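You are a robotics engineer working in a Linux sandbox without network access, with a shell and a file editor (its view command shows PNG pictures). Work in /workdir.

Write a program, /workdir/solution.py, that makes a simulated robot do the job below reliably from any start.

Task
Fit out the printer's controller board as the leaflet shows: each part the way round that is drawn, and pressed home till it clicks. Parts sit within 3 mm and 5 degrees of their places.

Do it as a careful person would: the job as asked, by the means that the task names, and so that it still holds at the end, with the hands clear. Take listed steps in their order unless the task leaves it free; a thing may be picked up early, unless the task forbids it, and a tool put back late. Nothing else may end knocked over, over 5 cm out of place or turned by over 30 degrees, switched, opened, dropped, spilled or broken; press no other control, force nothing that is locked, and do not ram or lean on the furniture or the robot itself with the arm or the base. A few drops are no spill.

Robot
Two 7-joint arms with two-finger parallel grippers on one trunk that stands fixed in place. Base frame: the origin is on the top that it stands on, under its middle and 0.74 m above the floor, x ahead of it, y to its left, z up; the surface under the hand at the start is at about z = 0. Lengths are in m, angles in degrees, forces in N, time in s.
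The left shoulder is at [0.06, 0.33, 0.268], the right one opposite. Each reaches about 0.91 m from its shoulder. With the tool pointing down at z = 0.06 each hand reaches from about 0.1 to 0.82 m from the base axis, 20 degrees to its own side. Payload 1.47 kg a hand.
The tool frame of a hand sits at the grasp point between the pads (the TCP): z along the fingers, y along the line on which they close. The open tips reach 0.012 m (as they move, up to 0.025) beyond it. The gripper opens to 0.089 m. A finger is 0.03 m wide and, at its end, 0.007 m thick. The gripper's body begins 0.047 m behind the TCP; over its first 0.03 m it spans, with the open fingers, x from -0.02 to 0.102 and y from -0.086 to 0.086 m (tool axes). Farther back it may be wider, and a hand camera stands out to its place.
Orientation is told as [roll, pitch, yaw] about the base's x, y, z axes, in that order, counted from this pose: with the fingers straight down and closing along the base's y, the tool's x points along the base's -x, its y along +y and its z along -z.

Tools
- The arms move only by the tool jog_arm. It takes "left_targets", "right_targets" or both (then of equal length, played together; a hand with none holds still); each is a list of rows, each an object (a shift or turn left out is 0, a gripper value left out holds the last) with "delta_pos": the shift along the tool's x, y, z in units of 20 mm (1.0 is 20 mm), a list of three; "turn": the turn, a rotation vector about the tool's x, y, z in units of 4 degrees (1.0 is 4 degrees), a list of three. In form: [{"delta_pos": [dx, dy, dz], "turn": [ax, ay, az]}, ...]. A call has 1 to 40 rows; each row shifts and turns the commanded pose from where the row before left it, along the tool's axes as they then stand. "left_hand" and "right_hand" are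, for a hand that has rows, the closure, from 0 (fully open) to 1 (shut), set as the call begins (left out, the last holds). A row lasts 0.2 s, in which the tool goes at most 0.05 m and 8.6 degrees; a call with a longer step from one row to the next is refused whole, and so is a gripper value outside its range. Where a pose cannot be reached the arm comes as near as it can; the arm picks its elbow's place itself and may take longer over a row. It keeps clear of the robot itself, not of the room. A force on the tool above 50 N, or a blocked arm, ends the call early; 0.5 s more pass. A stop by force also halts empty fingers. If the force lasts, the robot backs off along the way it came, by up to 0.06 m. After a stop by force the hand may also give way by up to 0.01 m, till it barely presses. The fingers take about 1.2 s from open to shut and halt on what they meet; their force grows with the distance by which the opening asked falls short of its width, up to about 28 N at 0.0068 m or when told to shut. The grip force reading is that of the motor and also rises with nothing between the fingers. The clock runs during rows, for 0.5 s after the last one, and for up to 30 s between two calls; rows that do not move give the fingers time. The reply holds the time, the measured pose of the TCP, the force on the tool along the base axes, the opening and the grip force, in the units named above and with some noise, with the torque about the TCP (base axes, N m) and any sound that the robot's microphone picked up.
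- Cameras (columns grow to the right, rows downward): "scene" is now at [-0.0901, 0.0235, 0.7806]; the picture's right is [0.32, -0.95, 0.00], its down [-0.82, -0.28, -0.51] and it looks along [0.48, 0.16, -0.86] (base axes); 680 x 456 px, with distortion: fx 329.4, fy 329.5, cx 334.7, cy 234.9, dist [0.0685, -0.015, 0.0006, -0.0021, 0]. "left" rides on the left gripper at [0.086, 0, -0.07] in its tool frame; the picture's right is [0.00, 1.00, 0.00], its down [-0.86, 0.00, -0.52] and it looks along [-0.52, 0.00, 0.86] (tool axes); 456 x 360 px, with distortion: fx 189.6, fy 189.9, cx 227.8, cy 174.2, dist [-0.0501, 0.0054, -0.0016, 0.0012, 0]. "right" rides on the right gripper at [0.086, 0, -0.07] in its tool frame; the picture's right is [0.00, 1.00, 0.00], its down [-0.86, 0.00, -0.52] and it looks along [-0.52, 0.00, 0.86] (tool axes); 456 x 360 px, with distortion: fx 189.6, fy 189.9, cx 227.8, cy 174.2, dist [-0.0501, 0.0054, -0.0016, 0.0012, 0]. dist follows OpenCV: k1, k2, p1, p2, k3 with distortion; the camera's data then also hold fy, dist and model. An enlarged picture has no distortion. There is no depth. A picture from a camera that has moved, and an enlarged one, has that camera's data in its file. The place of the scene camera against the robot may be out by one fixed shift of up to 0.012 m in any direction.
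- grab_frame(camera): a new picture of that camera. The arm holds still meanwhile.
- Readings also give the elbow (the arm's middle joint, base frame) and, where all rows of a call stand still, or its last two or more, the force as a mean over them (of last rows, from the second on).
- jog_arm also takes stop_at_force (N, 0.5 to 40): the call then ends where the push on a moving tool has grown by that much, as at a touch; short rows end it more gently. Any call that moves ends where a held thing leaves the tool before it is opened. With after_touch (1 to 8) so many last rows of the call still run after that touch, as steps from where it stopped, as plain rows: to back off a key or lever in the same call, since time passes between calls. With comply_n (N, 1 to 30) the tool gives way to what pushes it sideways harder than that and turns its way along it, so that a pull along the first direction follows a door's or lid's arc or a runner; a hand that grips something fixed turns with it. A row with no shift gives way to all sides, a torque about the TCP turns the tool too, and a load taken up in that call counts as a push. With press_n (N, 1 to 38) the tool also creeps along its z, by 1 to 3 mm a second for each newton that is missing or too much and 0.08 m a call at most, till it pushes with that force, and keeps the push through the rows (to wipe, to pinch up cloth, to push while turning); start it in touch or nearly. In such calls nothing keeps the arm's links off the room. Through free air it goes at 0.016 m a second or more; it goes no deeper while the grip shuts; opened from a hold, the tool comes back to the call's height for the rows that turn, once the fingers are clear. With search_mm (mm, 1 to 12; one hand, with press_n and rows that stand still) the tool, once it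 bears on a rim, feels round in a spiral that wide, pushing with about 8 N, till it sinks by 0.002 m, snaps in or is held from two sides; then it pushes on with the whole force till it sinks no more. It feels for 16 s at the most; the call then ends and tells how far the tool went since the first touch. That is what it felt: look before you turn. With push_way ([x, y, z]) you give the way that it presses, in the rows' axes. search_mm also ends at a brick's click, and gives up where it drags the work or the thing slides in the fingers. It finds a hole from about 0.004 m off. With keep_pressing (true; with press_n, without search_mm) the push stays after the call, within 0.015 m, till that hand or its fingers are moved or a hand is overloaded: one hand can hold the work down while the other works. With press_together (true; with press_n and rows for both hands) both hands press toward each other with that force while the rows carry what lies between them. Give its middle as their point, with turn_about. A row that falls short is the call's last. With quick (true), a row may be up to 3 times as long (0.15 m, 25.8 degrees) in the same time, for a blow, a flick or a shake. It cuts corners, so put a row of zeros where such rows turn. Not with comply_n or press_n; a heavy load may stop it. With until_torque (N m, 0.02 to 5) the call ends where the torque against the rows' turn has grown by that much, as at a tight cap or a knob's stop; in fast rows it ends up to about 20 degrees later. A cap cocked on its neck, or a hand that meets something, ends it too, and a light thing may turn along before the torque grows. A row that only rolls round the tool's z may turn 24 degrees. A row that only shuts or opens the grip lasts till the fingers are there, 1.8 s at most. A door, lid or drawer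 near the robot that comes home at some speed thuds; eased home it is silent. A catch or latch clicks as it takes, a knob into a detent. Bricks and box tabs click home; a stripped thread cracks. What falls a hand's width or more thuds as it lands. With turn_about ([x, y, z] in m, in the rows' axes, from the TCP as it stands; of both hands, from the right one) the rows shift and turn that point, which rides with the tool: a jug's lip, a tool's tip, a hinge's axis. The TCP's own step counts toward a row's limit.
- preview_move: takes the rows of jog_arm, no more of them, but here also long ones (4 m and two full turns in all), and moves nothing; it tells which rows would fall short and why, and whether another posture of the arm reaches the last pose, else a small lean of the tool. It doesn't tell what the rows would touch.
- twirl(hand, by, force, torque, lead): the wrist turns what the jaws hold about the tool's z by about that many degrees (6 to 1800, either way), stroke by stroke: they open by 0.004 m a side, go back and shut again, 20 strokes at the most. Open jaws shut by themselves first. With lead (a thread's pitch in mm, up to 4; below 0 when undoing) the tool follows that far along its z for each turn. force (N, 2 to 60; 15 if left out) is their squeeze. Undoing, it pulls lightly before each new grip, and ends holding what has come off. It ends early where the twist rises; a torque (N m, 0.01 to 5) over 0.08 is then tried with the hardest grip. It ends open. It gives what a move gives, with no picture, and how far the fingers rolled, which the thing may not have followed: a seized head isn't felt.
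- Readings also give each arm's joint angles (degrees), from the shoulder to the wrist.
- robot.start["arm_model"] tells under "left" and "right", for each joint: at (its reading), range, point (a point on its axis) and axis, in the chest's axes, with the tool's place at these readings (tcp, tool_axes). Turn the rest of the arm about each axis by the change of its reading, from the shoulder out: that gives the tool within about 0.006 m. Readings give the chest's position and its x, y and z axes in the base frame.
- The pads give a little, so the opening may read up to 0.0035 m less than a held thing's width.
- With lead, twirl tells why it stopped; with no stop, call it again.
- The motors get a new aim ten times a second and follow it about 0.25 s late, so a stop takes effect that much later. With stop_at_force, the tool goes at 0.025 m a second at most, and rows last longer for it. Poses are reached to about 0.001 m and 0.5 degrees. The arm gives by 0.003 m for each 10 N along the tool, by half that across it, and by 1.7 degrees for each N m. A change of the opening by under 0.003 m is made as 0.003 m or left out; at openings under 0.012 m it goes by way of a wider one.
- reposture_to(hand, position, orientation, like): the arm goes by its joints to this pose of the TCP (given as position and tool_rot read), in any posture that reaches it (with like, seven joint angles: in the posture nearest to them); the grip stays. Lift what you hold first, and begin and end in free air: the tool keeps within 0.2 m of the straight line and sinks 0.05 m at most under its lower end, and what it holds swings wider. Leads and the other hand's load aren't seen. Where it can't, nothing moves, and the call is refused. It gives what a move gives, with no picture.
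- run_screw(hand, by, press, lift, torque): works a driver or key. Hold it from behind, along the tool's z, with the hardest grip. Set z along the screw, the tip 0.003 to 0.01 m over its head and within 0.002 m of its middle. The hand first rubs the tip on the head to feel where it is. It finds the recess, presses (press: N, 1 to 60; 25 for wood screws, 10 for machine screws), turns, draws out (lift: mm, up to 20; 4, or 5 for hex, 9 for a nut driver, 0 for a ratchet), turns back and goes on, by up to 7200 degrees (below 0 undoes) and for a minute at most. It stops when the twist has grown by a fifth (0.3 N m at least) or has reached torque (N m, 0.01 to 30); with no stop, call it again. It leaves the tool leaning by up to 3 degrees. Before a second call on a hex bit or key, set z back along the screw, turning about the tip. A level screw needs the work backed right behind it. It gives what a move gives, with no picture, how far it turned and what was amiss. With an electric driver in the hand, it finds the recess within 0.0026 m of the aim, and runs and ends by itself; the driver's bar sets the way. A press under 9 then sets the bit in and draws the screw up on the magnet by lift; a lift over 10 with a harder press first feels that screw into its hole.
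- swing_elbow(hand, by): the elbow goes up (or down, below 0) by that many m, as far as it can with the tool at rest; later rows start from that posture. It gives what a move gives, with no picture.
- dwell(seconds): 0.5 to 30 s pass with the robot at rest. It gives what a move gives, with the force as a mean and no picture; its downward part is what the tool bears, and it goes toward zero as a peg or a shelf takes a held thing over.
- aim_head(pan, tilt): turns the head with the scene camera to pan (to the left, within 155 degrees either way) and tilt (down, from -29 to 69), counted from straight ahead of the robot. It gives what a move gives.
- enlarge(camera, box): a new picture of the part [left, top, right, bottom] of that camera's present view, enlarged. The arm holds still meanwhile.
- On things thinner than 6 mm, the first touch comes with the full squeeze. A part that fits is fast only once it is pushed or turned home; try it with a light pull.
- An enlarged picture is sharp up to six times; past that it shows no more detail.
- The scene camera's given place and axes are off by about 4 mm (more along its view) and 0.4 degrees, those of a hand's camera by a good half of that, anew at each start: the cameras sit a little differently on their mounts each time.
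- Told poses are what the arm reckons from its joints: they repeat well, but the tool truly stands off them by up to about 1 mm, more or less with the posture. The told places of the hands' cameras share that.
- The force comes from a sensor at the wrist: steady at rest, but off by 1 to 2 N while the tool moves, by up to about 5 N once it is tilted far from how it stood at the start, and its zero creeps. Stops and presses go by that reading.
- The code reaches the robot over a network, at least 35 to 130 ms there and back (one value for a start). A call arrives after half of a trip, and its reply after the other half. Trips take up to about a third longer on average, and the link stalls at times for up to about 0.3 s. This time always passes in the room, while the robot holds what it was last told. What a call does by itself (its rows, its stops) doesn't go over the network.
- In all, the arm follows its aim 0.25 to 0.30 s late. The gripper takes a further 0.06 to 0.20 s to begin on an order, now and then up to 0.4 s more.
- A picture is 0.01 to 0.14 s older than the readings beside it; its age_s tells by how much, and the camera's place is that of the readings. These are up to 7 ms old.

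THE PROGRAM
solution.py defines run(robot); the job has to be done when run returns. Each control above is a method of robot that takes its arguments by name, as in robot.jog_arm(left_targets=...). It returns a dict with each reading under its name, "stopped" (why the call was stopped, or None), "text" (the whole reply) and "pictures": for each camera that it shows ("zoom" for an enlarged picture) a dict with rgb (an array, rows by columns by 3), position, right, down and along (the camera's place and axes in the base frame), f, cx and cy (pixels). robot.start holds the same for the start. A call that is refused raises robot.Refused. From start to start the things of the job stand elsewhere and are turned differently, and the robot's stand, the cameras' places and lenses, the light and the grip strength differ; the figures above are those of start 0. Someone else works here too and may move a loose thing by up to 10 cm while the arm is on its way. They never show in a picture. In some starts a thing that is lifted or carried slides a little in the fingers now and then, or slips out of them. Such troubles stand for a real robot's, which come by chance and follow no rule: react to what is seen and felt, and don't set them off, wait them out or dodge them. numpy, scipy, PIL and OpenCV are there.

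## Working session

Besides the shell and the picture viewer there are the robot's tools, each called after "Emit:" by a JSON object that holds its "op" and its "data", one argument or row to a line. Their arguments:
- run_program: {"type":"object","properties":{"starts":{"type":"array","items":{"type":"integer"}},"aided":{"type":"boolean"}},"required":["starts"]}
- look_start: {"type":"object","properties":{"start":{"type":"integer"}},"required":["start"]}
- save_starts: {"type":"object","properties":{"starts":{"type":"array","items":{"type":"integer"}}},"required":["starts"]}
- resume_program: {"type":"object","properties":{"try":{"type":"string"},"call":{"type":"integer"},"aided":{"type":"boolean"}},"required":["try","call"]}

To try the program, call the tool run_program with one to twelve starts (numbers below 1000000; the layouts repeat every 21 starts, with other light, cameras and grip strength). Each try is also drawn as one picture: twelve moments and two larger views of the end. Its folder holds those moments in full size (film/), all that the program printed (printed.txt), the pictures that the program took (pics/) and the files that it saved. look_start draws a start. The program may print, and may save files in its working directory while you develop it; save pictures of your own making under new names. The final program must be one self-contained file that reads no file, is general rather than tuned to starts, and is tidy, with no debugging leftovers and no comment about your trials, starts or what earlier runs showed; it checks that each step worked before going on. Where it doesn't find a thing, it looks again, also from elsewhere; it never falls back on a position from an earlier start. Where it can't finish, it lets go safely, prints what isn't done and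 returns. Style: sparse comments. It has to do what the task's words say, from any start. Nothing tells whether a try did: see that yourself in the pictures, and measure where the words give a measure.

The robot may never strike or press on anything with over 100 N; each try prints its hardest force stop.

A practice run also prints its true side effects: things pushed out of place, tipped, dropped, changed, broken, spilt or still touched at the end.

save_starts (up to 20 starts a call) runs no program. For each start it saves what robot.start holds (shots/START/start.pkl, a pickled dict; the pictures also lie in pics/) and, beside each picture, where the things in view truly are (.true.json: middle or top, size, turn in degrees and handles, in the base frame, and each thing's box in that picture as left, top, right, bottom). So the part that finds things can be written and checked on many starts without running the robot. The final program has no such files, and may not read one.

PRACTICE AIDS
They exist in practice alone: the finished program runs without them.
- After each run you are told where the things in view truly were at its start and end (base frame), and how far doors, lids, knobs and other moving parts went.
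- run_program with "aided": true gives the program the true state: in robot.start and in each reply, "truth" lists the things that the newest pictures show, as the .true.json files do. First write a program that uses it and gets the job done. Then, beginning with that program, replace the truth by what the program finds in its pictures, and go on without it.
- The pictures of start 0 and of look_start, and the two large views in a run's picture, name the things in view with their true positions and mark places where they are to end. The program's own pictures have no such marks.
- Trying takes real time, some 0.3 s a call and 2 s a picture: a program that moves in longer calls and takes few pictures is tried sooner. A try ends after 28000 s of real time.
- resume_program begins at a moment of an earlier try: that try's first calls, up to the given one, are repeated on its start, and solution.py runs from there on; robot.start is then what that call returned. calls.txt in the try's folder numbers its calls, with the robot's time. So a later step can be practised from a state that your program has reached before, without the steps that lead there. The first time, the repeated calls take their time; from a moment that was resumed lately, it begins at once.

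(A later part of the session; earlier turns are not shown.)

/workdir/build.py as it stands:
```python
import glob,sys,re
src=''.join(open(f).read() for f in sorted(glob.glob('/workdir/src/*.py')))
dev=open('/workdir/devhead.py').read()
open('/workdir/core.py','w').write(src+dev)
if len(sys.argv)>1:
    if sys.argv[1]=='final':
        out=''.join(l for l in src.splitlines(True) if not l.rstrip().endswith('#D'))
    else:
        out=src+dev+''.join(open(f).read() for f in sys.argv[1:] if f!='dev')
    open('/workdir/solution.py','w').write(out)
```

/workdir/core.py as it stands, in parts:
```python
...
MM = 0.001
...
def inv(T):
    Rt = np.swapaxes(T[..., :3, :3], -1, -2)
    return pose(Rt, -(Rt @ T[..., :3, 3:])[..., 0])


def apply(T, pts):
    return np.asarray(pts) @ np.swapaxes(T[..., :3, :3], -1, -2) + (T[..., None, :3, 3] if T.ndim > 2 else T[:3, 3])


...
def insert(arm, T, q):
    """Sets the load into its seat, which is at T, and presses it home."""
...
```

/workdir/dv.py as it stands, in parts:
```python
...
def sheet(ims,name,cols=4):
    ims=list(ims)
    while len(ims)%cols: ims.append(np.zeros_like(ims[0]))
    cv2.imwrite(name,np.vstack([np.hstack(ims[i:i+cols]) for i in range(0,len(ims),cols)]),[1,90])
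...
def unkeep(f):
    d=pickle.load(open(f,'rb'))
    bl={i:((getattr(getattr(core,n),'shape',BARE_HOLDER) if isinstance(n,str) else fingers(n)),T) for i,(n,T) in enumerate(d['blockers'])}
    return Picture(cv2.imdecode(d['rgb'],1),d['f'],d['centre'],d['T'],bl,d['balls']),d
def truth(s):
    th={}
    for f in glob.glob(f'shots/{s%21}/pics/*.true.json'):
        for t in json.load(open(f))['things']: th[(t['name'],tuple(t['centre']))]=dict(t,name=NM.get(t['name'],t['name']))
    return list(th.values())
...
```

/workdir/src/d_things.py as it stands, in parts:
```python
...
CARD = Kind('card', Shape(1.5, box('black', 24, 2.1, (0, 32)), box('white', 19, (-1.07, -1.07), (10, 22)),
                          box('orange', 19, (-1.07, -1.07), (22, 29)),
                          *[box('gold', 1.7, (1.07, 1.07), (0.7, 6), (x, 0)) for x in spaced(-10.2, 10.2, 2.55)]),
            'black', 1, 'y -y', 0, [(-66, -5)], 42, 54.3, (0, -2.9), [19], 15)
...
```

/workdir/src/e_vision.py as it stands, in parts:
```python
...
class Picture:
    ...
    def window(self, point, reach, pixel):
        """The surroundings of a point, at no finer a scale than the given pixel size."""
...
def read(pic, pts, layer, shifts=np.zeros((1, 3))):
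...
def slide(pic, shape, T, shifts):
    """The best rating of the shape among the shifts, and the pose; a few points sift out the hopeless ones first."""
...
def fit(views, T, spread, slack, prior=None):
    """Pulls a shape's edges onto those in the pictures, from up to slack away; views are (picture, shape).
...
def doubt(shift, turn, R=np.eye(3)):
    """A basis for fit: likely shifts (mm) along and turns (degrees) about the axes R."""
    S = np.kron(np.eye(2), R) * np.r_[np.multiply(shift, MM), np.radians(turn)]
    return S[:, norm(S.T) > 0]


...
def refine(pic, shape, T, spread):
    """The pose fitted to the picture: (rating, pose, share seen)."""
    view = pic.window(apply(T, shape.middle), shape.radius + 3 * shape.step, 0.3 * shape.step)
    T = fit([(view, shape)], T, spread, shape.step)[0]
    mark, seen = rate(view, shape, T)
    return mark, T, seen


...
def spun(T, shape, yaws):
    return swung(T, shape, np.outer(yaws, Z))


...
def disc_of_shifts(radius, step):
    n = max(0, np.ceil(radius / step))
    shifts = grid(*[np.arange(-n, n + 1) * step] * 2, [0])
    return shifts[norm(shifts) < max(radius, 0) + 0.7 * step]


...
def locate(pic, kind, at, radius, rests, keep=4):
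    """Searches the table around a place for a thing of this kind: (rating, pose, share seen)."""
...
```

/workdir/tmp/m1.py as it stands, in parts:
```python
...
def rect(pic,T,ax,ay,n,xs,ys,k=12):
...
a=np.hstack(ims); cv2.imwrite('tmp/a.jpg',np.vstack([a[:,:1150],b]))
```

```bash
cd /workdir && cat t42.py dv.py; cat tmp/m1.py | head -60; cat devhead.py 2>/dev/null | head -80; cat x11.py x10.py; ls
```

```text
from t40 import *
TIPS=grid(*[(0,-1,1)]*3)
def tumble(pic,shape,starts,keep=4):
    step=max(shape.step,0.0016)
    for by in (22,13,7):
        guesses=[]
        for T in starts:
            mid=apply(T,shape.middle)
            guesses+=list(pose(Rotation.from_rotvec(by*TIPS,degrees=True).as_matrix(),mid)@shifted(T,-mid))
        starts=shortlist(pic,shape,guesses,disc_of_shifts(2.5*step,0.7*step)@pic.T[:3,:3].T,keep,step)
    return starts
def likeness(pic,shape,T):
    view=pic.window(apply(T,shape.middle),shape.radius+3*shape.step,0.3*shape.step)
    pts,layer,weight=samples(view,shape,T)
    clear,edge=view.shows(pts),layer>=len(COLOURS)
    ev=read(view,pts,layer)[0]
    e,c=[ev[clear&k]@weight[clear&k]/(weight[clear&k].sum()+1e-9) for k in (edge,~edge)]
    return e,c,weight[clear].sum()/weight.sum()
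def score(l): return max(l[0],0)*np.clip(l[1]+0.4,0,1)*l[2]**.5
def known(pic,p):
    for s,T in pic.blockers.values():
        if s is not BOARD.shape and s.radius<0.11 and s.step!=0.0012 or s is PILLAR.shape:
            l=apply(inv(T),p)
            if norm(l-np.clip(l,s.lo,s.hi))<0.004: return True
if __name__=='__main__':
  res=[]
  for f,kind,B,C in cases(sys.argv[1:]):
    if not B: continue
    pic,d=unkeep(f); c=unkeep(B[0])[1]['c']
    t=time.time(); board,bm=fixboard(pic,d['board'])
    s=[(m,T) for m,T in suspects(pic,kind,board,d['at']*(1,1,0)) if not known(pic,apply(T,kind.shape.middle))]
    pickle.dump((board,s),open(f'tmp/sus_{f.split("/")[1][9:]}_{kind.name.split()[0]}.pkl','wb'))
    s=[(likeness(pic,kind.shape,refine(pic,kind.shape,T,doubt((3,3,.5),(10,10,10)))[1]),T) for m,T in s]
    s.sort(key=lambda t:-score(t[0]))
    ray=unit(c-pic.eye)
    hit=[i for i,(m,T) in enumerate(s) if norm(np.cross(apply(T,kind.shape.middle)-c,ray))<0.008]
    print(f.split('/')[1][9:],kind.name,'z%.0f'%(c[2]*1000),pic.shows(c[None])[0],'rank',hit[:1],[('%.2f'%score(s[i][0]),np.round(s[i][0],2).tolist()) for i in hit[:1]],'decoy',[('%.2f'%score(m),np.round(m,2).tolist()) for i,(m,T) in enumerate(s) if i not in hit][:1],'%.0fs'%(time.time()-t),flush=True)
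from core import *
import pickle,time
core_quiet=1
def mk(p):
    R=Rotation.from_matrix(np.array([p['right'],p['down'],p['along']]).T).as_matrix()
    return Picture(np.ascontiguousarray(p['rgb']),p['f'],(p['cx'],p['cy']),pose(R,p['position']),{},np.zeros((0,4)))
def draw(pic,items,centre=None,half=0.022,size=330,text=None):
    if centre is None: centre=apply(items[0][1],items[0][0].middle)
    c=pic.project(centre); k=size/(2*half/pic.pixel(centre))
    M=np.array([[k,0,size/2-k*c[0]],[0,k,size/2-k*c[1]]])
    im=cv2.warpAffine(np.ascontiguousarray(pic.rgb[...,::-1]),M,(size,size),flags=cv2.INTER_CUBIC)
    for sh,T in items:
        pts,uv,n,l=pic.outline(sh,T); ok=pic.shows(pts)
        for p in uv[ok]*k+M[:,2]: cv2.circle(im,tuple(np.round(p*16).astype(int)),12,(255,0,255),-1,cv2.LINE_AA,4)
    if text: cv2.putText(im,text,(3,14),0,0.45,(0,255,255),1,cv2.LINE_AA)
    return im
def sheet(ims,name,cols=4):
    ims=list(ims)
    while len(ims)%cols: ims.append(np.zeros_like(ims[0]))
    cv2.imwrite(name,np.vstack([np.hstack(ims[i:i+cols]) for i in range(0,len(ims),cols)]),[1,90])
def survey(s):
    o=pickle.load(open(f'runs/012_start{s}/o.pkl','rb'))
    seen={}
    for r in o:
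        for t in r['truth']: seen[(t['name'],tuple(t['centre']))]=t
    pic=stitch([mk(r['pictures']['zoom']) for r in o[1:10]])
    pic.balls=np.vstack([np.array(FOOT+MAST[:4])*MM]+[b for h in HANDS for b in (column_balls(h),arm_balls(h,np.array([-105,0,0,105,0,75,0.])))])
    return pic,list(seen.values())
KINDS={k.name:k for k in STEPS+[BOARD,HOLDER,LEAFLET]}
NM={'motor driver':'driver','blue fuse':'fuse','yellow relay':'relay','radio module':'radio','memory card':'card','controller board':'board'}
import glob,json,core
def unkeep(f):
    d=pickle.load(open(f,'rb'))
    bl={i:((getattr(getattr(core,n),'shape',BARE_HOLDER) if isinstance(n,str) else fingers(n)),T) for i,(n,T) in enumerate(d['blockers'])}
    return Picture(cv2.imdecode(d['rgb'],1),d['f'],d['centre'],d['T'],bl,d['balls']),d
def truth(s):
    th={}
    for f in glob.glob(f'shots/{s%21}/pics/*.true.json'):
        for t in json.load(open(f))['things']: th[(t['name'],tuple(t['centre']))]=dict(t,name=NM.get(t['name'],t['name']))
    return list(th.values())
def overview(s):
    f=sorted(glob.glob(f'runs/*_start{s}/k*_overview.pkl'))
    return unkeep(f[-1])[0] if f else survey(s)[0]
class FakeRig(Rig):
    def __init__(self): self.things=[]; self.lost=[]

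class FakeRobot:
    def __init__(self,s): self.start=pickle.load(open(f'shots/{s%21}/start.pkl','rb'))
def world(s):
    rig=Rig(FakeRobot(s)); rig.things=[Thing(KINDS[n],T) for n,T in pickle.load(open(f'tmp/world{s}.pkl','rb'))]
    tr=truth(s); off=[x for x in tr if x['name']=='board'][0]['centre']-rig.all(BOARD)[0].middle
    pic=overview(s); pic.blockers={t:(t.shape,t.T) for t in rig.things}; rig.bare=bare_places(rig,pic)
    for t in rig.things:
        t.T=shifted(t.T,off*(1,1,0)); r=min(t.kind.rests+[CARD_SLOT]*(t.kind is CARD),key=lambda r:norm(r[2,:3]-t.T[2,:3])); t.T[2,3]=r[2,3]
    for x in tr:
        K=KINDS.get(x['name'])
        if K and missing(rig,K) and not any(norm((t.middle-x['centre'])[:2])<0.025 for t in rig.things): rig.things.append(Thing(K,flat(*x['centre'][:2],x['yaw'])@K.usual[0]))
    for a in rig.arms: setq(a,PARK)
    return rig
def setq(a,q):
    T=forward(a.hand,q); a.rig.read.update({a.hand+'_joint angles':q,a.hand+'_position':T[:3,3],a.hand+'_tool_rot':Rotation.from_matrix(T[:3,:3]@DOWN).as_euler('xyz',degrees=True),a.hand+'_width':0.03})
import os
if 'SHOW' not in os.environ: core.show=core.keep=lambda *a,**k:None
os.environ.setdefault('LOG','tmp/dv.log')
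import sys; sys.path.insert(0,'/workdir'); sys.argv=sys.argv[:1]
from t42 import *
def rect(pic,T,ax,ay,n,xs,ys,k=12):
    g=grid(np.arange(*ys,1/k),np.arange(*xs,1/k))
    P=(g[:,1:]*ax+g[:,:1]*ay+n)*MM
    uv=np.float32(pic.project(apply(T,P))).reshape(len(np.arange(*ys,1/k)),-1,2)
    im=cv2.remap(np.ascontiguousarray(pic.rgb[...,::-1]),uv,None,cv2.INTER_CUBIC)
    for x in range(xs[0],xs[1]):
        if x%5==0: cv2.line(im,((x-xs[0])*k,0),((x-xs[0])*k,8),(0,0,255),1); cv2.putText(im,str(x),((x-xs[0])*k,20),0,0.35,(0,0,255)) if k>8 or x%20==0 else 0
    for y in range(ys[0],ys[1]):
        if y%5==0: cv2.line(im,(0,(y-ys[0])*k),(8,(y-ys[0])*k),(0,0,255),1); cv2.putText(im,str(y),(10,(y-ys[0])*k),0,0.35,(0,0,255))
    return im
ims=[]
for s in (0,10,17):
    pic,d=unkeep(glob.glob(f'runs/026_start{s}/k*dropC_card.pkl')[0]); c=d['c']
    pic.blockers={}
    m,T,_=locate(pic,CARD,c-0.001*Z,0.008,CARD.rests[:1])
    T=fit([(pic,CARD.shape)],T,doubt((2,2,.5),(2,2,5)),0.001)[0]
    ims.append(rect(pic,T,X,Z,1.05*Y,(-16,16),(-4,36)))
pic,d=unkeep('runs/025_start0/k0351_search.pkl'); pic.blockers={}
m,T,_=locate(pic,BRIDGE,np.array([.273,.341,.052]),0.02,[resting(BRIDGE.shape,'-z')])
for i in range(3): T=fit([(pic,BRIDGE.shape)],T,doubt((5,5,5),(8,8,5)),0.003)[0]
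b=rect(pic,T,X,Y,0*Z,(-115,115),(-30,30),5)
a=np.hstack(ims); cv2.imwrite('tmp/a.jpg',np.vstack([a[:,:1150],b]))


# ---- dev only
import pickle, time, os
_D = dict(t=0, n=0, calls=0, t0=time.time(), truth=[], k=0, v=1)
def _f(a):
    if isinstance(a, (float, np.floating)): return f'{a:.2f}'
    if isinstance(a, np.ndarray) and a.dtype.kind == 'f': return '[' + ' '.join(f'{x:.1f}' for x in a.ravel()) + ']'
    return str(a)
def note(*a, v=1):
    with open(os.environ.get('LOG', 'log.txt'), 'a') as f: print(('' if v == 1 else '    . ') + f"{_D['t']:.0f}s c{_D['calls']}", *map(_f, a), file=f)
def diff(A, B):
    E = inv(A) @ B
    return np.r_[E[:3, 3] * 1000, Rotation.from_matrix(E[:3, :3]).as_rotvec(degrees=True)]
def trace(rig, tool, args, reply):
    _D['calls'] += 1; _D['t'] = reply.get('t', _D['t']); _D['rig'] = rig
    if reply.get('truth') and reply.get('pictures'): _D['truth'] = reply['truth']
    odd = [k for k in reply if k not in _D.setdefault('keys', set(rig.robot.start) | {'stopped', 'text', 'left_mean force', 'right_mean force', 'stops so far'}) and 'stopped' not in k and 'since' not in k and 'allow' not in k and 'times' not in k]
    if reply.get('stopped') or odd: note('!', tool, str(reply.get('stopped'))[:110], {k: reply[k] for k in odd}, v=2)
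def sketch(pic, items, centre=None, half=None, size=330, text=None):
    if centre is None: centre = apply(items[0][1], items[0][0].middle)
    if half is None: half = items[0][0].radius * 1.25
    c = pic.project(centre); k = size / (2 * half / pic.pixel(centre))
    M = np.array([[k, 0, size / 2 - k * c[0]], [0, k, size / 2 - k * c[1]]])
    im = cv2.warpAffine(np.ascontiguousarray(pic.rgb[..., ::-1]), M, (size, size), flags=cv2.INTER_CUBIC)
    for sh, T in items:
        pts, uv, n, l = pic.outline(sh, T); ok = pic.shows(pts)
        for p in uv[ok] * k + M[:, 2]: cv2.circle(im, tuple(np.round(p * 16).astype(int)), 9, (255, 0, 255), -1, cv2.LINE_AA, 4)
    if text: cv2.putText(im, text, (3, 14), 0, 0.45, (0, 255, 255), 1, cv2.LINE_AA)
    return im
def show(tag, views, centre=None, half=None):
    for pic, shape, T in views:
        _D['n'] += 1
        cv2.imwrite(f"v{_D['n']:03d}_{tag.replace(' ', '_')}.jpg", sketch(pic, [(shape, T)], centre, half, text=f"{_D['n']} c{_D['calls']} {tag}"), [1, 88])
def bare(pic):
    names = {id(v.shape): k for k, v in globals().items() if isinstance(v, Kind)}; names[id(BARE_HOLDER)] = 'BARE_HOLDER'
    return dict(rgb=cv2.imencode('.png', pic.rgb)[1], f=pic.f, centre=pic.centre, T=pic.T, balls=pic.balls,
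                blockers=[(names.get(id(s)) or round(float(s.bounds[3, 0, 1] - 0.00084 * 0) * 2, 4), T) for s, T in pic.blockers.values()])
def keep(tag, pic, **more):
    pickle.dump(dict(bare(pic), **more), open(f"k{_D['calls']:04d}_{tag.replace(' ', '_')}.pkl", 'wb'))
_run = run
def run(robot):
    import traceback
    try: _run(robot)
    except Exception: note('CRASH', traceback.format_exc())
    note('END real', int(time.time() - _D['t0']))


def drop_test(rig, kind):
    plan = Plan(rig, kind, kind.seats[0])
    for _ in range(4):
        if not any(a.load for a in rig.arms):
            try: fetch(rig, plan)
            except Trouble as e:
                note('TROUBLE', e); withdraw(rig)
                if 'slipped' in str(e): return
    arm = next((a for a in rig.arms if a.load), None)
    if not arm: return
    rng, thing = rig.rng, arm.load
    for _ in range(60):
        p = apply(rig.board.T, (rng.uniform(-0.08, 0.08), rng.uniform(-0.045, 0.04), rng.uniform(0.125, 0.2)))
        R = Rotation.from_rotvec(rng.normal(0, 20, 3) * (1, 1, 0), degrees=True).as_matrix() @ rot(2, rng.uniform(0, 360)) @ DOWN
        way = rot(2, rng.uniform(0, 360))[:, 0] * rng.uniform(0, 0.03)
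        path = [pose(R, p - way), pose(R, p + way)]
        space = arm.space()
        qs = space.stance(path, arm.q, 0.03) if space.room(place(np.array(path), arm.balls())).min() > 0.015 else None
        if qs is not None: break
    else:
        return put_down(arm, plan, False)
    arm.travel(qs[0])
    at = thing.middle
    rig.things.remove(thing)
    arm.move(path[1], step=0.015, width=arm.width + 0.03)
    arm.jog(still=8)
    kind.count -= 1
    a = vantage(rig, at * (1, 1, 0), 0.33)
    pic = rig.overview(a.hand)
    names = {'driver': 'motor driver', 'fuse': 'blue fuse', 'relay': 'yellow relay', 'radio': 'radio module', 'card': 'memory card'}
    for r in (0.11, 1.0):
        a.look(at * (1, 1, 0) + 0.04 * Z, r)
        mine = [t for t in _D['truth'] if (names.get(kind.name) or kind.name) in t['name'] and not any(norm((o.middle - t['centre'])[:2]) < 0.02 for o in rig.all(kind))]
        if mine: break
    note('DROP', kind.name, at * 1000, mine)
    more = dict(kind=kind.name, at=at, truth=_D['truth'], mine=mine, board=rig.board.T)
    keep('dropA ' + kind.name, pic, **more)
    if mine:
        c = np.array(min(mine, key=lambda t: norm(np.array(t['centre']) - at))['centre'])
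        keep('dropB ' + kind.name, a.look(c, kind.shape.radius + 0.02), c=c, **more)
        a = vantage(rig, c, 0.2, np.array([0, 30, 60]) + rng.uniform(0, 360)) or vantage(rig, c, 0.2)
        if a: keep('dropC ' + kind.name, a.look(c, max(0.06, kind.shape.radius + 0.02)), c=c, **more)


def run(robot):
    import traceback
    rig = Rig(robot)
    rig.rng = np.random.default_rng(int(abs(robot.start['left_position'][0]) * 1e5))
    try:
        get_ready(rig)
        for kind in [*rig.rng.permutation([NARROW, CARD, DRIVER, PILLAR, FUSE, RADIO, WIDE, RELAY]), BRIDGE]:
            try: drop_test(rig, kind)
            except Trouble as e:
                note('GIVEUP', e); finish(rig)
        finish(rig)
    except Exception:
        note('CRASH', traceback.format_exc())
    note('END real', int(time.time() - _D['t0']))


def run(robot):
    import traceback
    rig = Rig(robot)
    try:
        get_ready(rig)
        for kind in (RADIO, RELAY, FUSE, PILLAR, BRIDGE):
            for seat in kind.seats:
                try: fill(rig, kind, seat)
                except Trouble as e:
                    note('GIVEUP', e); finish(rig)
        finish(rig)
    except Exception:
        note('CRASH', traceback.format_exc())
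    note('END real', int(time.time() - _D['t0']))
ba.py
ba2.py
build.py
core.py
devhead.py
dv.py
ed.py
fake.py
fk.sh
kin.py
lg.py
lib0.py
mosaic.py
pics
rect.py
runs
shots
showtrue.py
sk.py
solution.py
src
st.py
st2.py
st3.py
start0
survey.py
t1.py
t10.py
t11.py
t12.py
t13.py
t14.py
t15.py
t16.py
t17.py
t18.py
t19.py
t2.py
t20.py
t21.py
t22.py
t23.py
t24.py
t25.py
t26.py
t27.py
t28.py
t3.py
t30.py
t31.py
t4.py
t40.py
t41.py
t42.py
t43.py
t44.py
t5.py
t6.py
t7.py
t8.py
t9.py
tmp
vs.py
x1.py
x10.py
x11.py
x2.py
x3.py
x4.py
x5.py
x7.py
x8.py
x9.py
```

```bash
cd /workdir && cat > tmp/m2.py <<'E'
import sys; sys.path.insert(0,'/workdir'); sys.argv=sys.argv[:1]
exec(open('tmp/m1.py').read().split('ims=[]')[0])
ims=[]
for f in sorted(glob.glob('runs/023_start*/k*_pick_card.pkl')+glob.glob('runs/023_start*/k*_card.pkl'))[:40]:
    if 'held' in f or 'seat' in f or 'pick' in f: continue
    pic,d=unkeep(f); pic.blockers={}
    best=None
    for T in spun(d['T0'],CARD.shape,(0,180)):
        if apply(inv(T),pic.eye)[1]>0: continue
        view=pic.window(apply(T,CARD.shape.middle),0.03,0.4*MM)
        best=refine(view,CARD.shape,slide(view,CARD.shape,T,disc_of_shifts(0.005,MM))[1],doubt((2,1,0.5),(3,1,1),T[:3,:3]))
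    im=rect(pic,best[1],X,Z,-1.05*Y,(-16,16),(-4,38),9); ims.append(im); print(f,best[0])
for s in range(20):
  for f in glob.glob(f'runs/026_start{s}/k*dropC_card.pkl'):
    pic,d=unkeep(f); c=d['c']
    pic.blockers={}
    if c[2]>0.003: continue
    m,T,_=locate(pic,CARD,c-0.001*Z,0.008,CARD.rests[1:])
    T=fit([(pic,CARD.shape)],T,doubt((2,2,.5),(2,2,5)),0.001)[0]
    ims.append(rect(pic,T,X,Z,-1.05*Y,(-16,16),(-4,38),9)); print(f,m)
sheet(ims[:12],'tmp/a.jpg',4)
E
python build.py && OMP_NUM_THREADS=1 python tmp/m2.py
```

```text
runs/023_start0/k0360_card.pkl 0.7557047730713634
runs/023_start1/k0385_card.pkl 0.2110293475385425
runs/023_start10/k0373_card.pkl 0.2924038537232933
runs/023_start16/k0427_card.pkl 0.23710075442005143
runs/023_start17/k0315_card.pkl 0.22309995597053714
runs/026_start0/k0081_dropC_card.pkl 0.012244757822286349
runs/026_start2/k0082_dropC_card.pkl 1.3768339633875177
runs/026_start8/k0088_dropC_card.pkl 1.140324931351609
runs/026_start13/k0107_dropC_card.pkl 1.1124252845961151
runs/026_start15/k0250_dropC_card.pkl 1.2673070412496286
```

View /workdir/tmp/a.jpg

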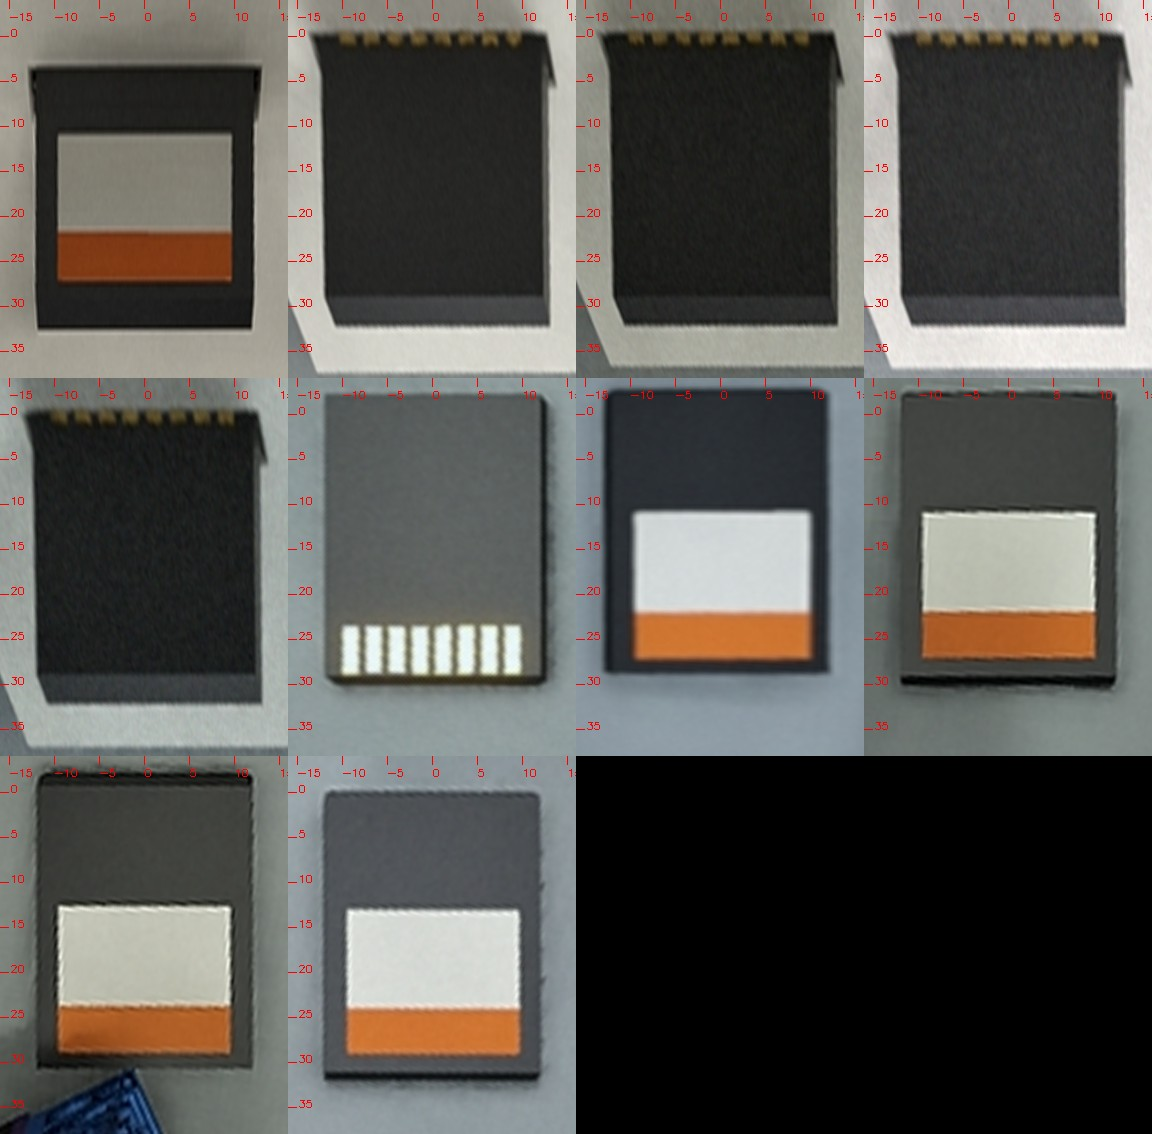

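```bash
cd /workdir && python - <<'E'
from dv import *
for s in (0,1,3,10):
    for t in truth(s):
        if 'card' in t['name'] or 'holder' in t['name'] or 'tray' in t['name']: print(s,t)
E
grep -h -A14 "== card" runs/023_start0/log.txt runs/023_start1/log.txt | cut -c1-200 | head -60
```

```text
0 {'name': 'card', 'centre': [0.235, -0.023, 0.02], 'size': [0.024, 0.002, 0.032], 'yaw': -146.0, 'tilt': 3, 'foot_top_z': [0.004, 0.036]}
1 {'name': 'card', 'centre': [0.304, -0.029, 0.02], 'size': [0.024, 0.002, 0.032], 'yaw': 180.0, 'tilt': 3, 'foot_top_z': [0.004, 0.036], 'box': [110, 85, 121, 101]}
3 {'name': 'card', 'centre': [0.331, 0.002, 0.02], 'size': [0.024, 0.002, 0.032], 'yaw': -143.0, 'tilt': 3, 'foot_top_z': [0.004, 0.036]}
10 {'name': 'card', 'centre': [0.223, 0.041, 0.02], 'size': [0.024, 0.002, 0.032], 'yaw': -144.0, 'tilt': 3, 'foot_top_z': [0.004, 0.036], 'box': [16, -17, 46, 7]}
573s c355 == card 0 real 1567
    . 575s c356 rep r [46.7 -11.6 -4.4 93.6 -1.5 97.0 -63.9] off 3.18 [362.8 -66.6 444.0]
    . 577s c357 rep r [69.5 -11.5 -6.9 147.9 -2.0 43.6 -60.0] off 1.95 [226.3 -9.2 124.0]
    . 579s c359 again holder [1.06] 1.00 [-0.2 0.1 0.3 0.0 -0.0 0.1]
    . 579s c359 again narrow terminal [1.75, 1.76] 1.00 [-0.6 -0.1 1.2 0.0 0.1 0.0]
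579s c360 card [np.float64(0.83), np.float64(0.13)] [-0.7 0.5 0.0 0.7 -0.0 0.0]
579s c360 way card [234.9 -23.4 21.1] right open 14.12 2.12 tilt 0.86
    . 583s c361 rep r [67.1 -16.4 -6.0 146.7 -3.3 50.0 29.2] off 3.23 [233.6 -21.8 153.8]
    . 583s c362 again holder [1.14] 1.00 [-0.6 1.0 -0.0 0.0 -0.0 -0.1]
    . 584s c364 fit card 0.56 [0.4 0.3 -0.0 -0.0 0.0 3.0]
588s c366 shut right card 2.10 for 2.12 F [24.4] [-1.6 -0.2 0.8] [0.0 -0.3 -0.0 -0.0 0.1 -0.1]
    . 590s c368 held card stayed 0.29 0.71 slid 0.29 [-2.8 -0.1 7.0 -0.6 -13.3 0.3]
    . 590s c368 fit card 0.94 [0.1 -0.3 0.1 0.7 1.0 0.6]
    . 593s c369 rep l [-52.5 -23.3 30.5 111.5 -103.4 12.6 58.0] off 3.73 [597.6 471.2 610.4]
    . 595s c370 rep l [-16.3 -17.7 15.3 75.8 -51.7 81.3 58.0] off 0.73 [443.0 485.2 756.1]
--
553s c381 == card 0 real 1472
    . 555s c382 rep l [42.9 4.9 13.2 129.6 -1.6 45.7 -8.0] off 2.99 [312.5 -44.7 124.9]
    . 557s c384 again holder [1.07, 1.2] 1.00 [1.3 2.1 0.6 -0.1 0.0 0.2]
    . 557s c384 again narrow terminal [1.57, 1.56] 1.00 [1.7 -0.4 2.4 -0.0 -1.4 -0.0]
    . 557s c384 again fuse [1.14, 1.16] 0.74 [0.1 -0.6 -1.3 -0.6 -0.0 -0.1]
    . 557s c384 again pillar [0.85, 0.85] 1.00 [-1.4 -0.8 -0.4 0.0 0.0 -0.1]
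557s c385 card [np.float64(0.94), np.float64(0.01)] [0.2 -0.4 -0.1 1.2 -0.3 0.0]
557s c385 way card [305.6 -30.4 20.5] left open 14.12 2.12 tilt 1.16
    . 561s c386 rep l [47.0 -1.5 8.0 131.9 1.6 48.9 54.1] off 7.18 [306.6 -27.9 153.2]
    . 561s c387 again holder [1.12] 1.00 [-0.0 -0.5 0.7 0.0 -0.0 -0.1]
    . 561s c387 again pillar [0.92, 0.94] 1.00 [0.0 -2.1 0.3 -0.1 0.0 20.3]
    . 563s c389 fit card 0.81 [1.3 0.5 -0.1 -0.3 -0.0 -1.4]
566s c391 shut left card 1.90 for 2.12 F [24.3] [0.5 0.1 -0.2] [-0.4 0.3 0.5 -0.1 0.1 0.0]
    . 568s c393 held card stayed 0.21 0.41 slid 0.22 [-3.0 0.0 2.9 -0.3 0.3 0.1]
    . 568s c393 fit card 0.96 [-0.1 0.0 0.0 -0.2 -0.4 0.1]
```

```bash
cd /workdir && cat ed.py t40.py | head -70; grep -h "left the\|leaves" runs/025_start*/log.txt | head -5; grep -h -B1 -A3 "left the" runs/025_start*/log.txt | cut -c1-170 | head -60; grep -h "DROP fan" runs/026_start*/log.txt | cut -c1-220
```

```text
def sub(f,a,b,n=1):
    f='/workdir/src/'+f; s=open(f).read(); assert s.count(a)>=1,(f,a); assert n==0 or s.count(a)==n,(f,a,s.count(a)); open(f,'w').write(s.replace(a,b))
def cut(f,a,b,new):
    f='/workdir/src/'+f; s=open(f).read(); i=s.index(a); j=s.index(b,i+1) if b else len(s); open(f,'w').write(s[:i]+new+s[j:])
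from dv import *
import sys,core
def cases(kinds=None):
    for f in sorted(glob.glob('runs/026_start*/k*_dropA_*.pkl')):
        k=f.split('dropA_')[1][:-4].replace('_',' ')
        if kinds and k.split()[0] not in kinds: continue
        n=int(f.split('/')[-1][1:5]); d=f.rsplit('/',1)[0]
        nxt=lambda t:[g for g in sorted(glob.glob(f"{d}/k*_drop{t}_{k.replace(' ','_')}.pkl"))]
        yield f,KINDS[k],nxt('B'),nxt('C')
def fixboard(pic,T):
    key=[k for k,(s,_) in pic.blockers.items() if s is BOARD.shape][0]
    v=pic.of(key)
    m,T2,seen=max([refine(v,BOARD.shape,T,doubt((3,3,1),(.3,.3,5))),locate(v,BOARD,apply(T,BOARD.shape.middle)*(1,1,0),0.02,BOARD.usual,2)],key=lambda t:t[0])
    pic.blockers[key]=BOARD.shape,T2
    return T2,m/max(seen,.5)
def faces(shape):
    return [resting(shape,up) for up in 'x -x y -y z -z'.split()]
def suspects(pic,kind,board,at,radius=0.3):
    shape=kind.shape.rough
    step=max(shape.step,0.0022); half=0.05 if not kind.large else 0.15
    shifts=grid(*[spaced(-half,half,step)]*2,[0])
    tiles=[p for p in disc_of_shifts(radius-half,2*half)+at if pic.framed(p,-half/pic.pixel(p))]
    tiles+=[p for p in apply(board,grid((-0.07,0,0.07),(-0.03,0.03),[0.0414]) if not kind.large else [(0,0,0.05)]) if pic.framed(p,-half/pic.pixel(p))]
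    found=[T for p in tiles for T in shortlist(pic,shape,turned(kind,p,kind.rests,1.3*step),shifts,2,step)]
    out=[]
    for T in found:
        v=pic.window(apply(T,shape.middle),shape.radius,0.6*step)
        out.append((rate(v,shape,T)[0],T))
    return sorted(out,key=lambda t:-t[0])
if __name__=='__main__':
  for f,kind,B,C in cases(sys.argv[1:]):
    if not B: continue
    pic,d=unkeep(f); c=unkeep(B[0])[1]['c']
    t=time.time(); board,bm=fixboard(pic,d['board'])
    s=suspects(pic,kind,board,d['at']*(1,1,0))
    ray=unit(c-pic.eye)
    hit=[i for i,(m,T) in enumerate(s) if norm(np.cross(apply(T,kind.shape.middle)-c,ray))<0.008]
    print(f.split('/')[1][9:],kind.name,'z%.0f'%(c[2]*1000),'vis',pic.shows(c[None])[0],'board %.2f'%bm,'rank',hit[:1],'mark',[round(float(s[i][0]),2) for i in hit[:1]],'decoy',[round(float(m),2) for i,(m,T) in enumerate(s) if i not in hit][:2],'%.0fs'%(time.time()-t),flush=True)
    . 532s c329 ! reposture_to stopped (left hand): the held thing left the tool; the commanded pose is now the measured one {}
    . 502s c334 ! jog_arm stopped in row 6 (left hand): the held thing left the tool; the commanded pose is now the measured one {}
502s c334 TROUBLE stopped in row 6 (left hand): the held thing left the tool; the commanded pose is now the measured one
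    . 315s c210 ! reposture_to stopped (left hand): the held thing left the tool; the commanded pose is now the measured one {}
    . 154s c89 ! jog_arm stopped in row 6 (right hand): the held thing left the tool; the commanded pose is now the measured one {'heard': 'thud'}
    . 529s c328 rep l [25.0 -13.9 -36.6 134.0 123.5 29.3 -60.1] off 0.89 [609.8 398.9 340.3]
    . 532s c329 ! reposture_to stopped (left hand): the held thing left the tool; the commanded pose is now the measured one {}
532s c329 TROUBLE the fan bridge slipped out of the fingers
536s c331 search fan bridge [334.0 363.1 0.0] 36
    . 539s c332 rep l [35.3 -22.6 -16.9 103.7 103.1 7.9 -36.7] off 1.07 [582.1 238.5 702.9]
--
500s c333 shut left fan bridge 45.50 for 46.00 F [27.0] [0.4 0.3 0.0] [-0.2 -0.2 0.5 -0.3 -0.2 0.1]
    . 502s c334 ! jog_arm stopped in row 6 (left hand): the held thing left the tool; the commanded pose is now the measured one {}
502s c334 TROUBLE stopped in row 6 (left hand): the held thing left the tool; the commanded pose is now the measured one
    . 502s c335 ! jog_arm None {'right hand out of reach, approached as far as the arm can': 'row 1 (row 1: the arm is stretched; short by 0.012 m and 0.0 degrees)'}
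502s c335 while withdrawing the fan bridge slipped out of the fingers
502s c335 search fan bridge [312.8 199.4 0.0] 36
--
    . 315s c209 rep l [-90.2 -40.0 66.6 154.6 -73.9 -10.7 -2.7] off 1.88 [470.1 483.5 166.7]
    . 315s c210 ! reposture_to stopped (left hand): the held thing left the tool; the commanded pose is now the measured one {}
315s c210 TROUBLE the pillar slipped out of the fingers
317s c211 search pillar [484.9 500.8 0.0] 36
    . 319s c212 rep l [-33.3 -20.1 9.5 146.2 8.3 28.9 0.0] off 2.12 [467.3 508.4 228.8]
--
152s c88 shut right relay 22.70 for 23.01 F [28.1] [0.0 0.6 0.5] [-0.0 -0.3 0.6 0.1 0.2 0.1]
    . 154s c89 ! jog_arm stopped in row 6 (right hand): the held thing left the tool; the commanded pose is now the measured one {'heard': 'thud'}
154s c89 TROUBLE the relay slipped out of the fingers
155s c90 search relay [414.9 93.4 0.0] 36
    . 158s c91 rep r [60.5 -3.4 -3.8 132.1 -6.7 26.6 -28.0] off 11.23 [351.5 104.7 217.5]
--
    . 126s c73 fit relay 0.96 [0.1 -0.0 -0.0 0.5 0.2 -0.2]
    . 129s c74 ! reposture_to stopped (right hand): the held thing left the tool; the commanded pose is now the measured one {'heard': 'thud'}
129s c74 TROUBLE the relay slipped out of the fingers
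129s c74 search relay [321.7 -117.4 0.0] 36
    . 131s c75 rep r [51.5 -20.5 0.7 140.5 0.3 59.9 -68.0] off 0.31 [279.3 -46.9 209.6]
--
    . 247s c158 rep r [20.0 -12.0 0.0 40.0 0.0 150.0 -80.4] off 2.30 [217.3 -272.8 660.3]
    . 250s c159 ! reposture_to stopped (left hand): the held thing left the tool; the commanded pose is now the measured one {}
250s c159 TROUBLE the fuse slipped out of the fingers
252s c160 search fuse [412.9 166.3 0.0] 36
    . 254s c161 rep l [23.2 -6.4 11.6 126.7 1.5 59.6 -56.0] off 1.05 [411.9 81.8 211.8]
--
    . 265s c170 fit fuse 0.82 [-0.1 0.0 0.0 -0.1 -0.5 -0.0]
    . 268s c171 ! reposture_to stopped (right hand): the held thing left the tool; the commanded pose is now the measured one {'heard': 'thud'}
268s c171 TROUBLE the fuse slipped out of the fingers
269s c172 search fuse [375.8 97.2 0.0] 36
    . 271s c173 rep r [50.5 7.2 -6.1 110.7 0.9 62.2 104.0] off 5.56 [418.3 23.7 214.0]
--
    . 351s c229 rep l [20.0 -12.0 0.0 40.0 0.0 150.0 -120.0] off 2.70 [217.3 272.8 660.3]
    . 353s c230 ! reposture_to stopped (right hand): the held thing left the tool; the commanded pose is now the measured one {'heard': 'thud'}
353s c230 TROUBLE the fuse slipped out of the fingers
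354s c231 search fuse [371.7 112.9 0.0] 36
    . 356s c232 rep r [51.5 -3.7 4.2 130.4 -0.3 28.3 -4.0] off 4.58 [357.4 105.9 229.7]
--
    . 646s c451 fit fan bridge 0.96 [-0.1 0.2 0.0 -0.0 -0.1 0.1]
    . 649s c452 ! reposture_to stopped (left hand): the held thing left the tool; the commanded pose is now the measured one {'heard': 'thud'}
649s c452 TROUBLE the fan bridge slipped out of the fingers
649s c452 search fan bridge [547.8 207.8 0.0] 36
    . 650s c453 rep l [7.2 -11.1 4.0 138.5 4.2 27.7 8.0] off 0.31 [537.7 233.2 227.3]
390s c286 DROP fan bridge [323.4 364.0 144.2] []
330s c254 DROP fan bridge [484.4 113.2 152.7] []
342s c280 DROP fan bridge [441.5 380.1 127.1] []
339s c269 DROP fan bridge [302.2 407.1 159.4] []
358s c272 DROP fan bridge [435.1 304.2 126.8] []
326s c262 DROP fan bridge [241.8 224.4 151.8] []
380s c294 DROP fan bridge [562.4 162.4 153.2] []
337s c269 DROP fan bridge [309.6 205.9 114.9] []
423s c297 DROP fan bridge [310.3 232.5 156.6] []
299s c234 DROP fan bridge [354.0 205.7 110.9] []
348s c280 DROP fan bridge [386.5 270.2 156.4] []
```

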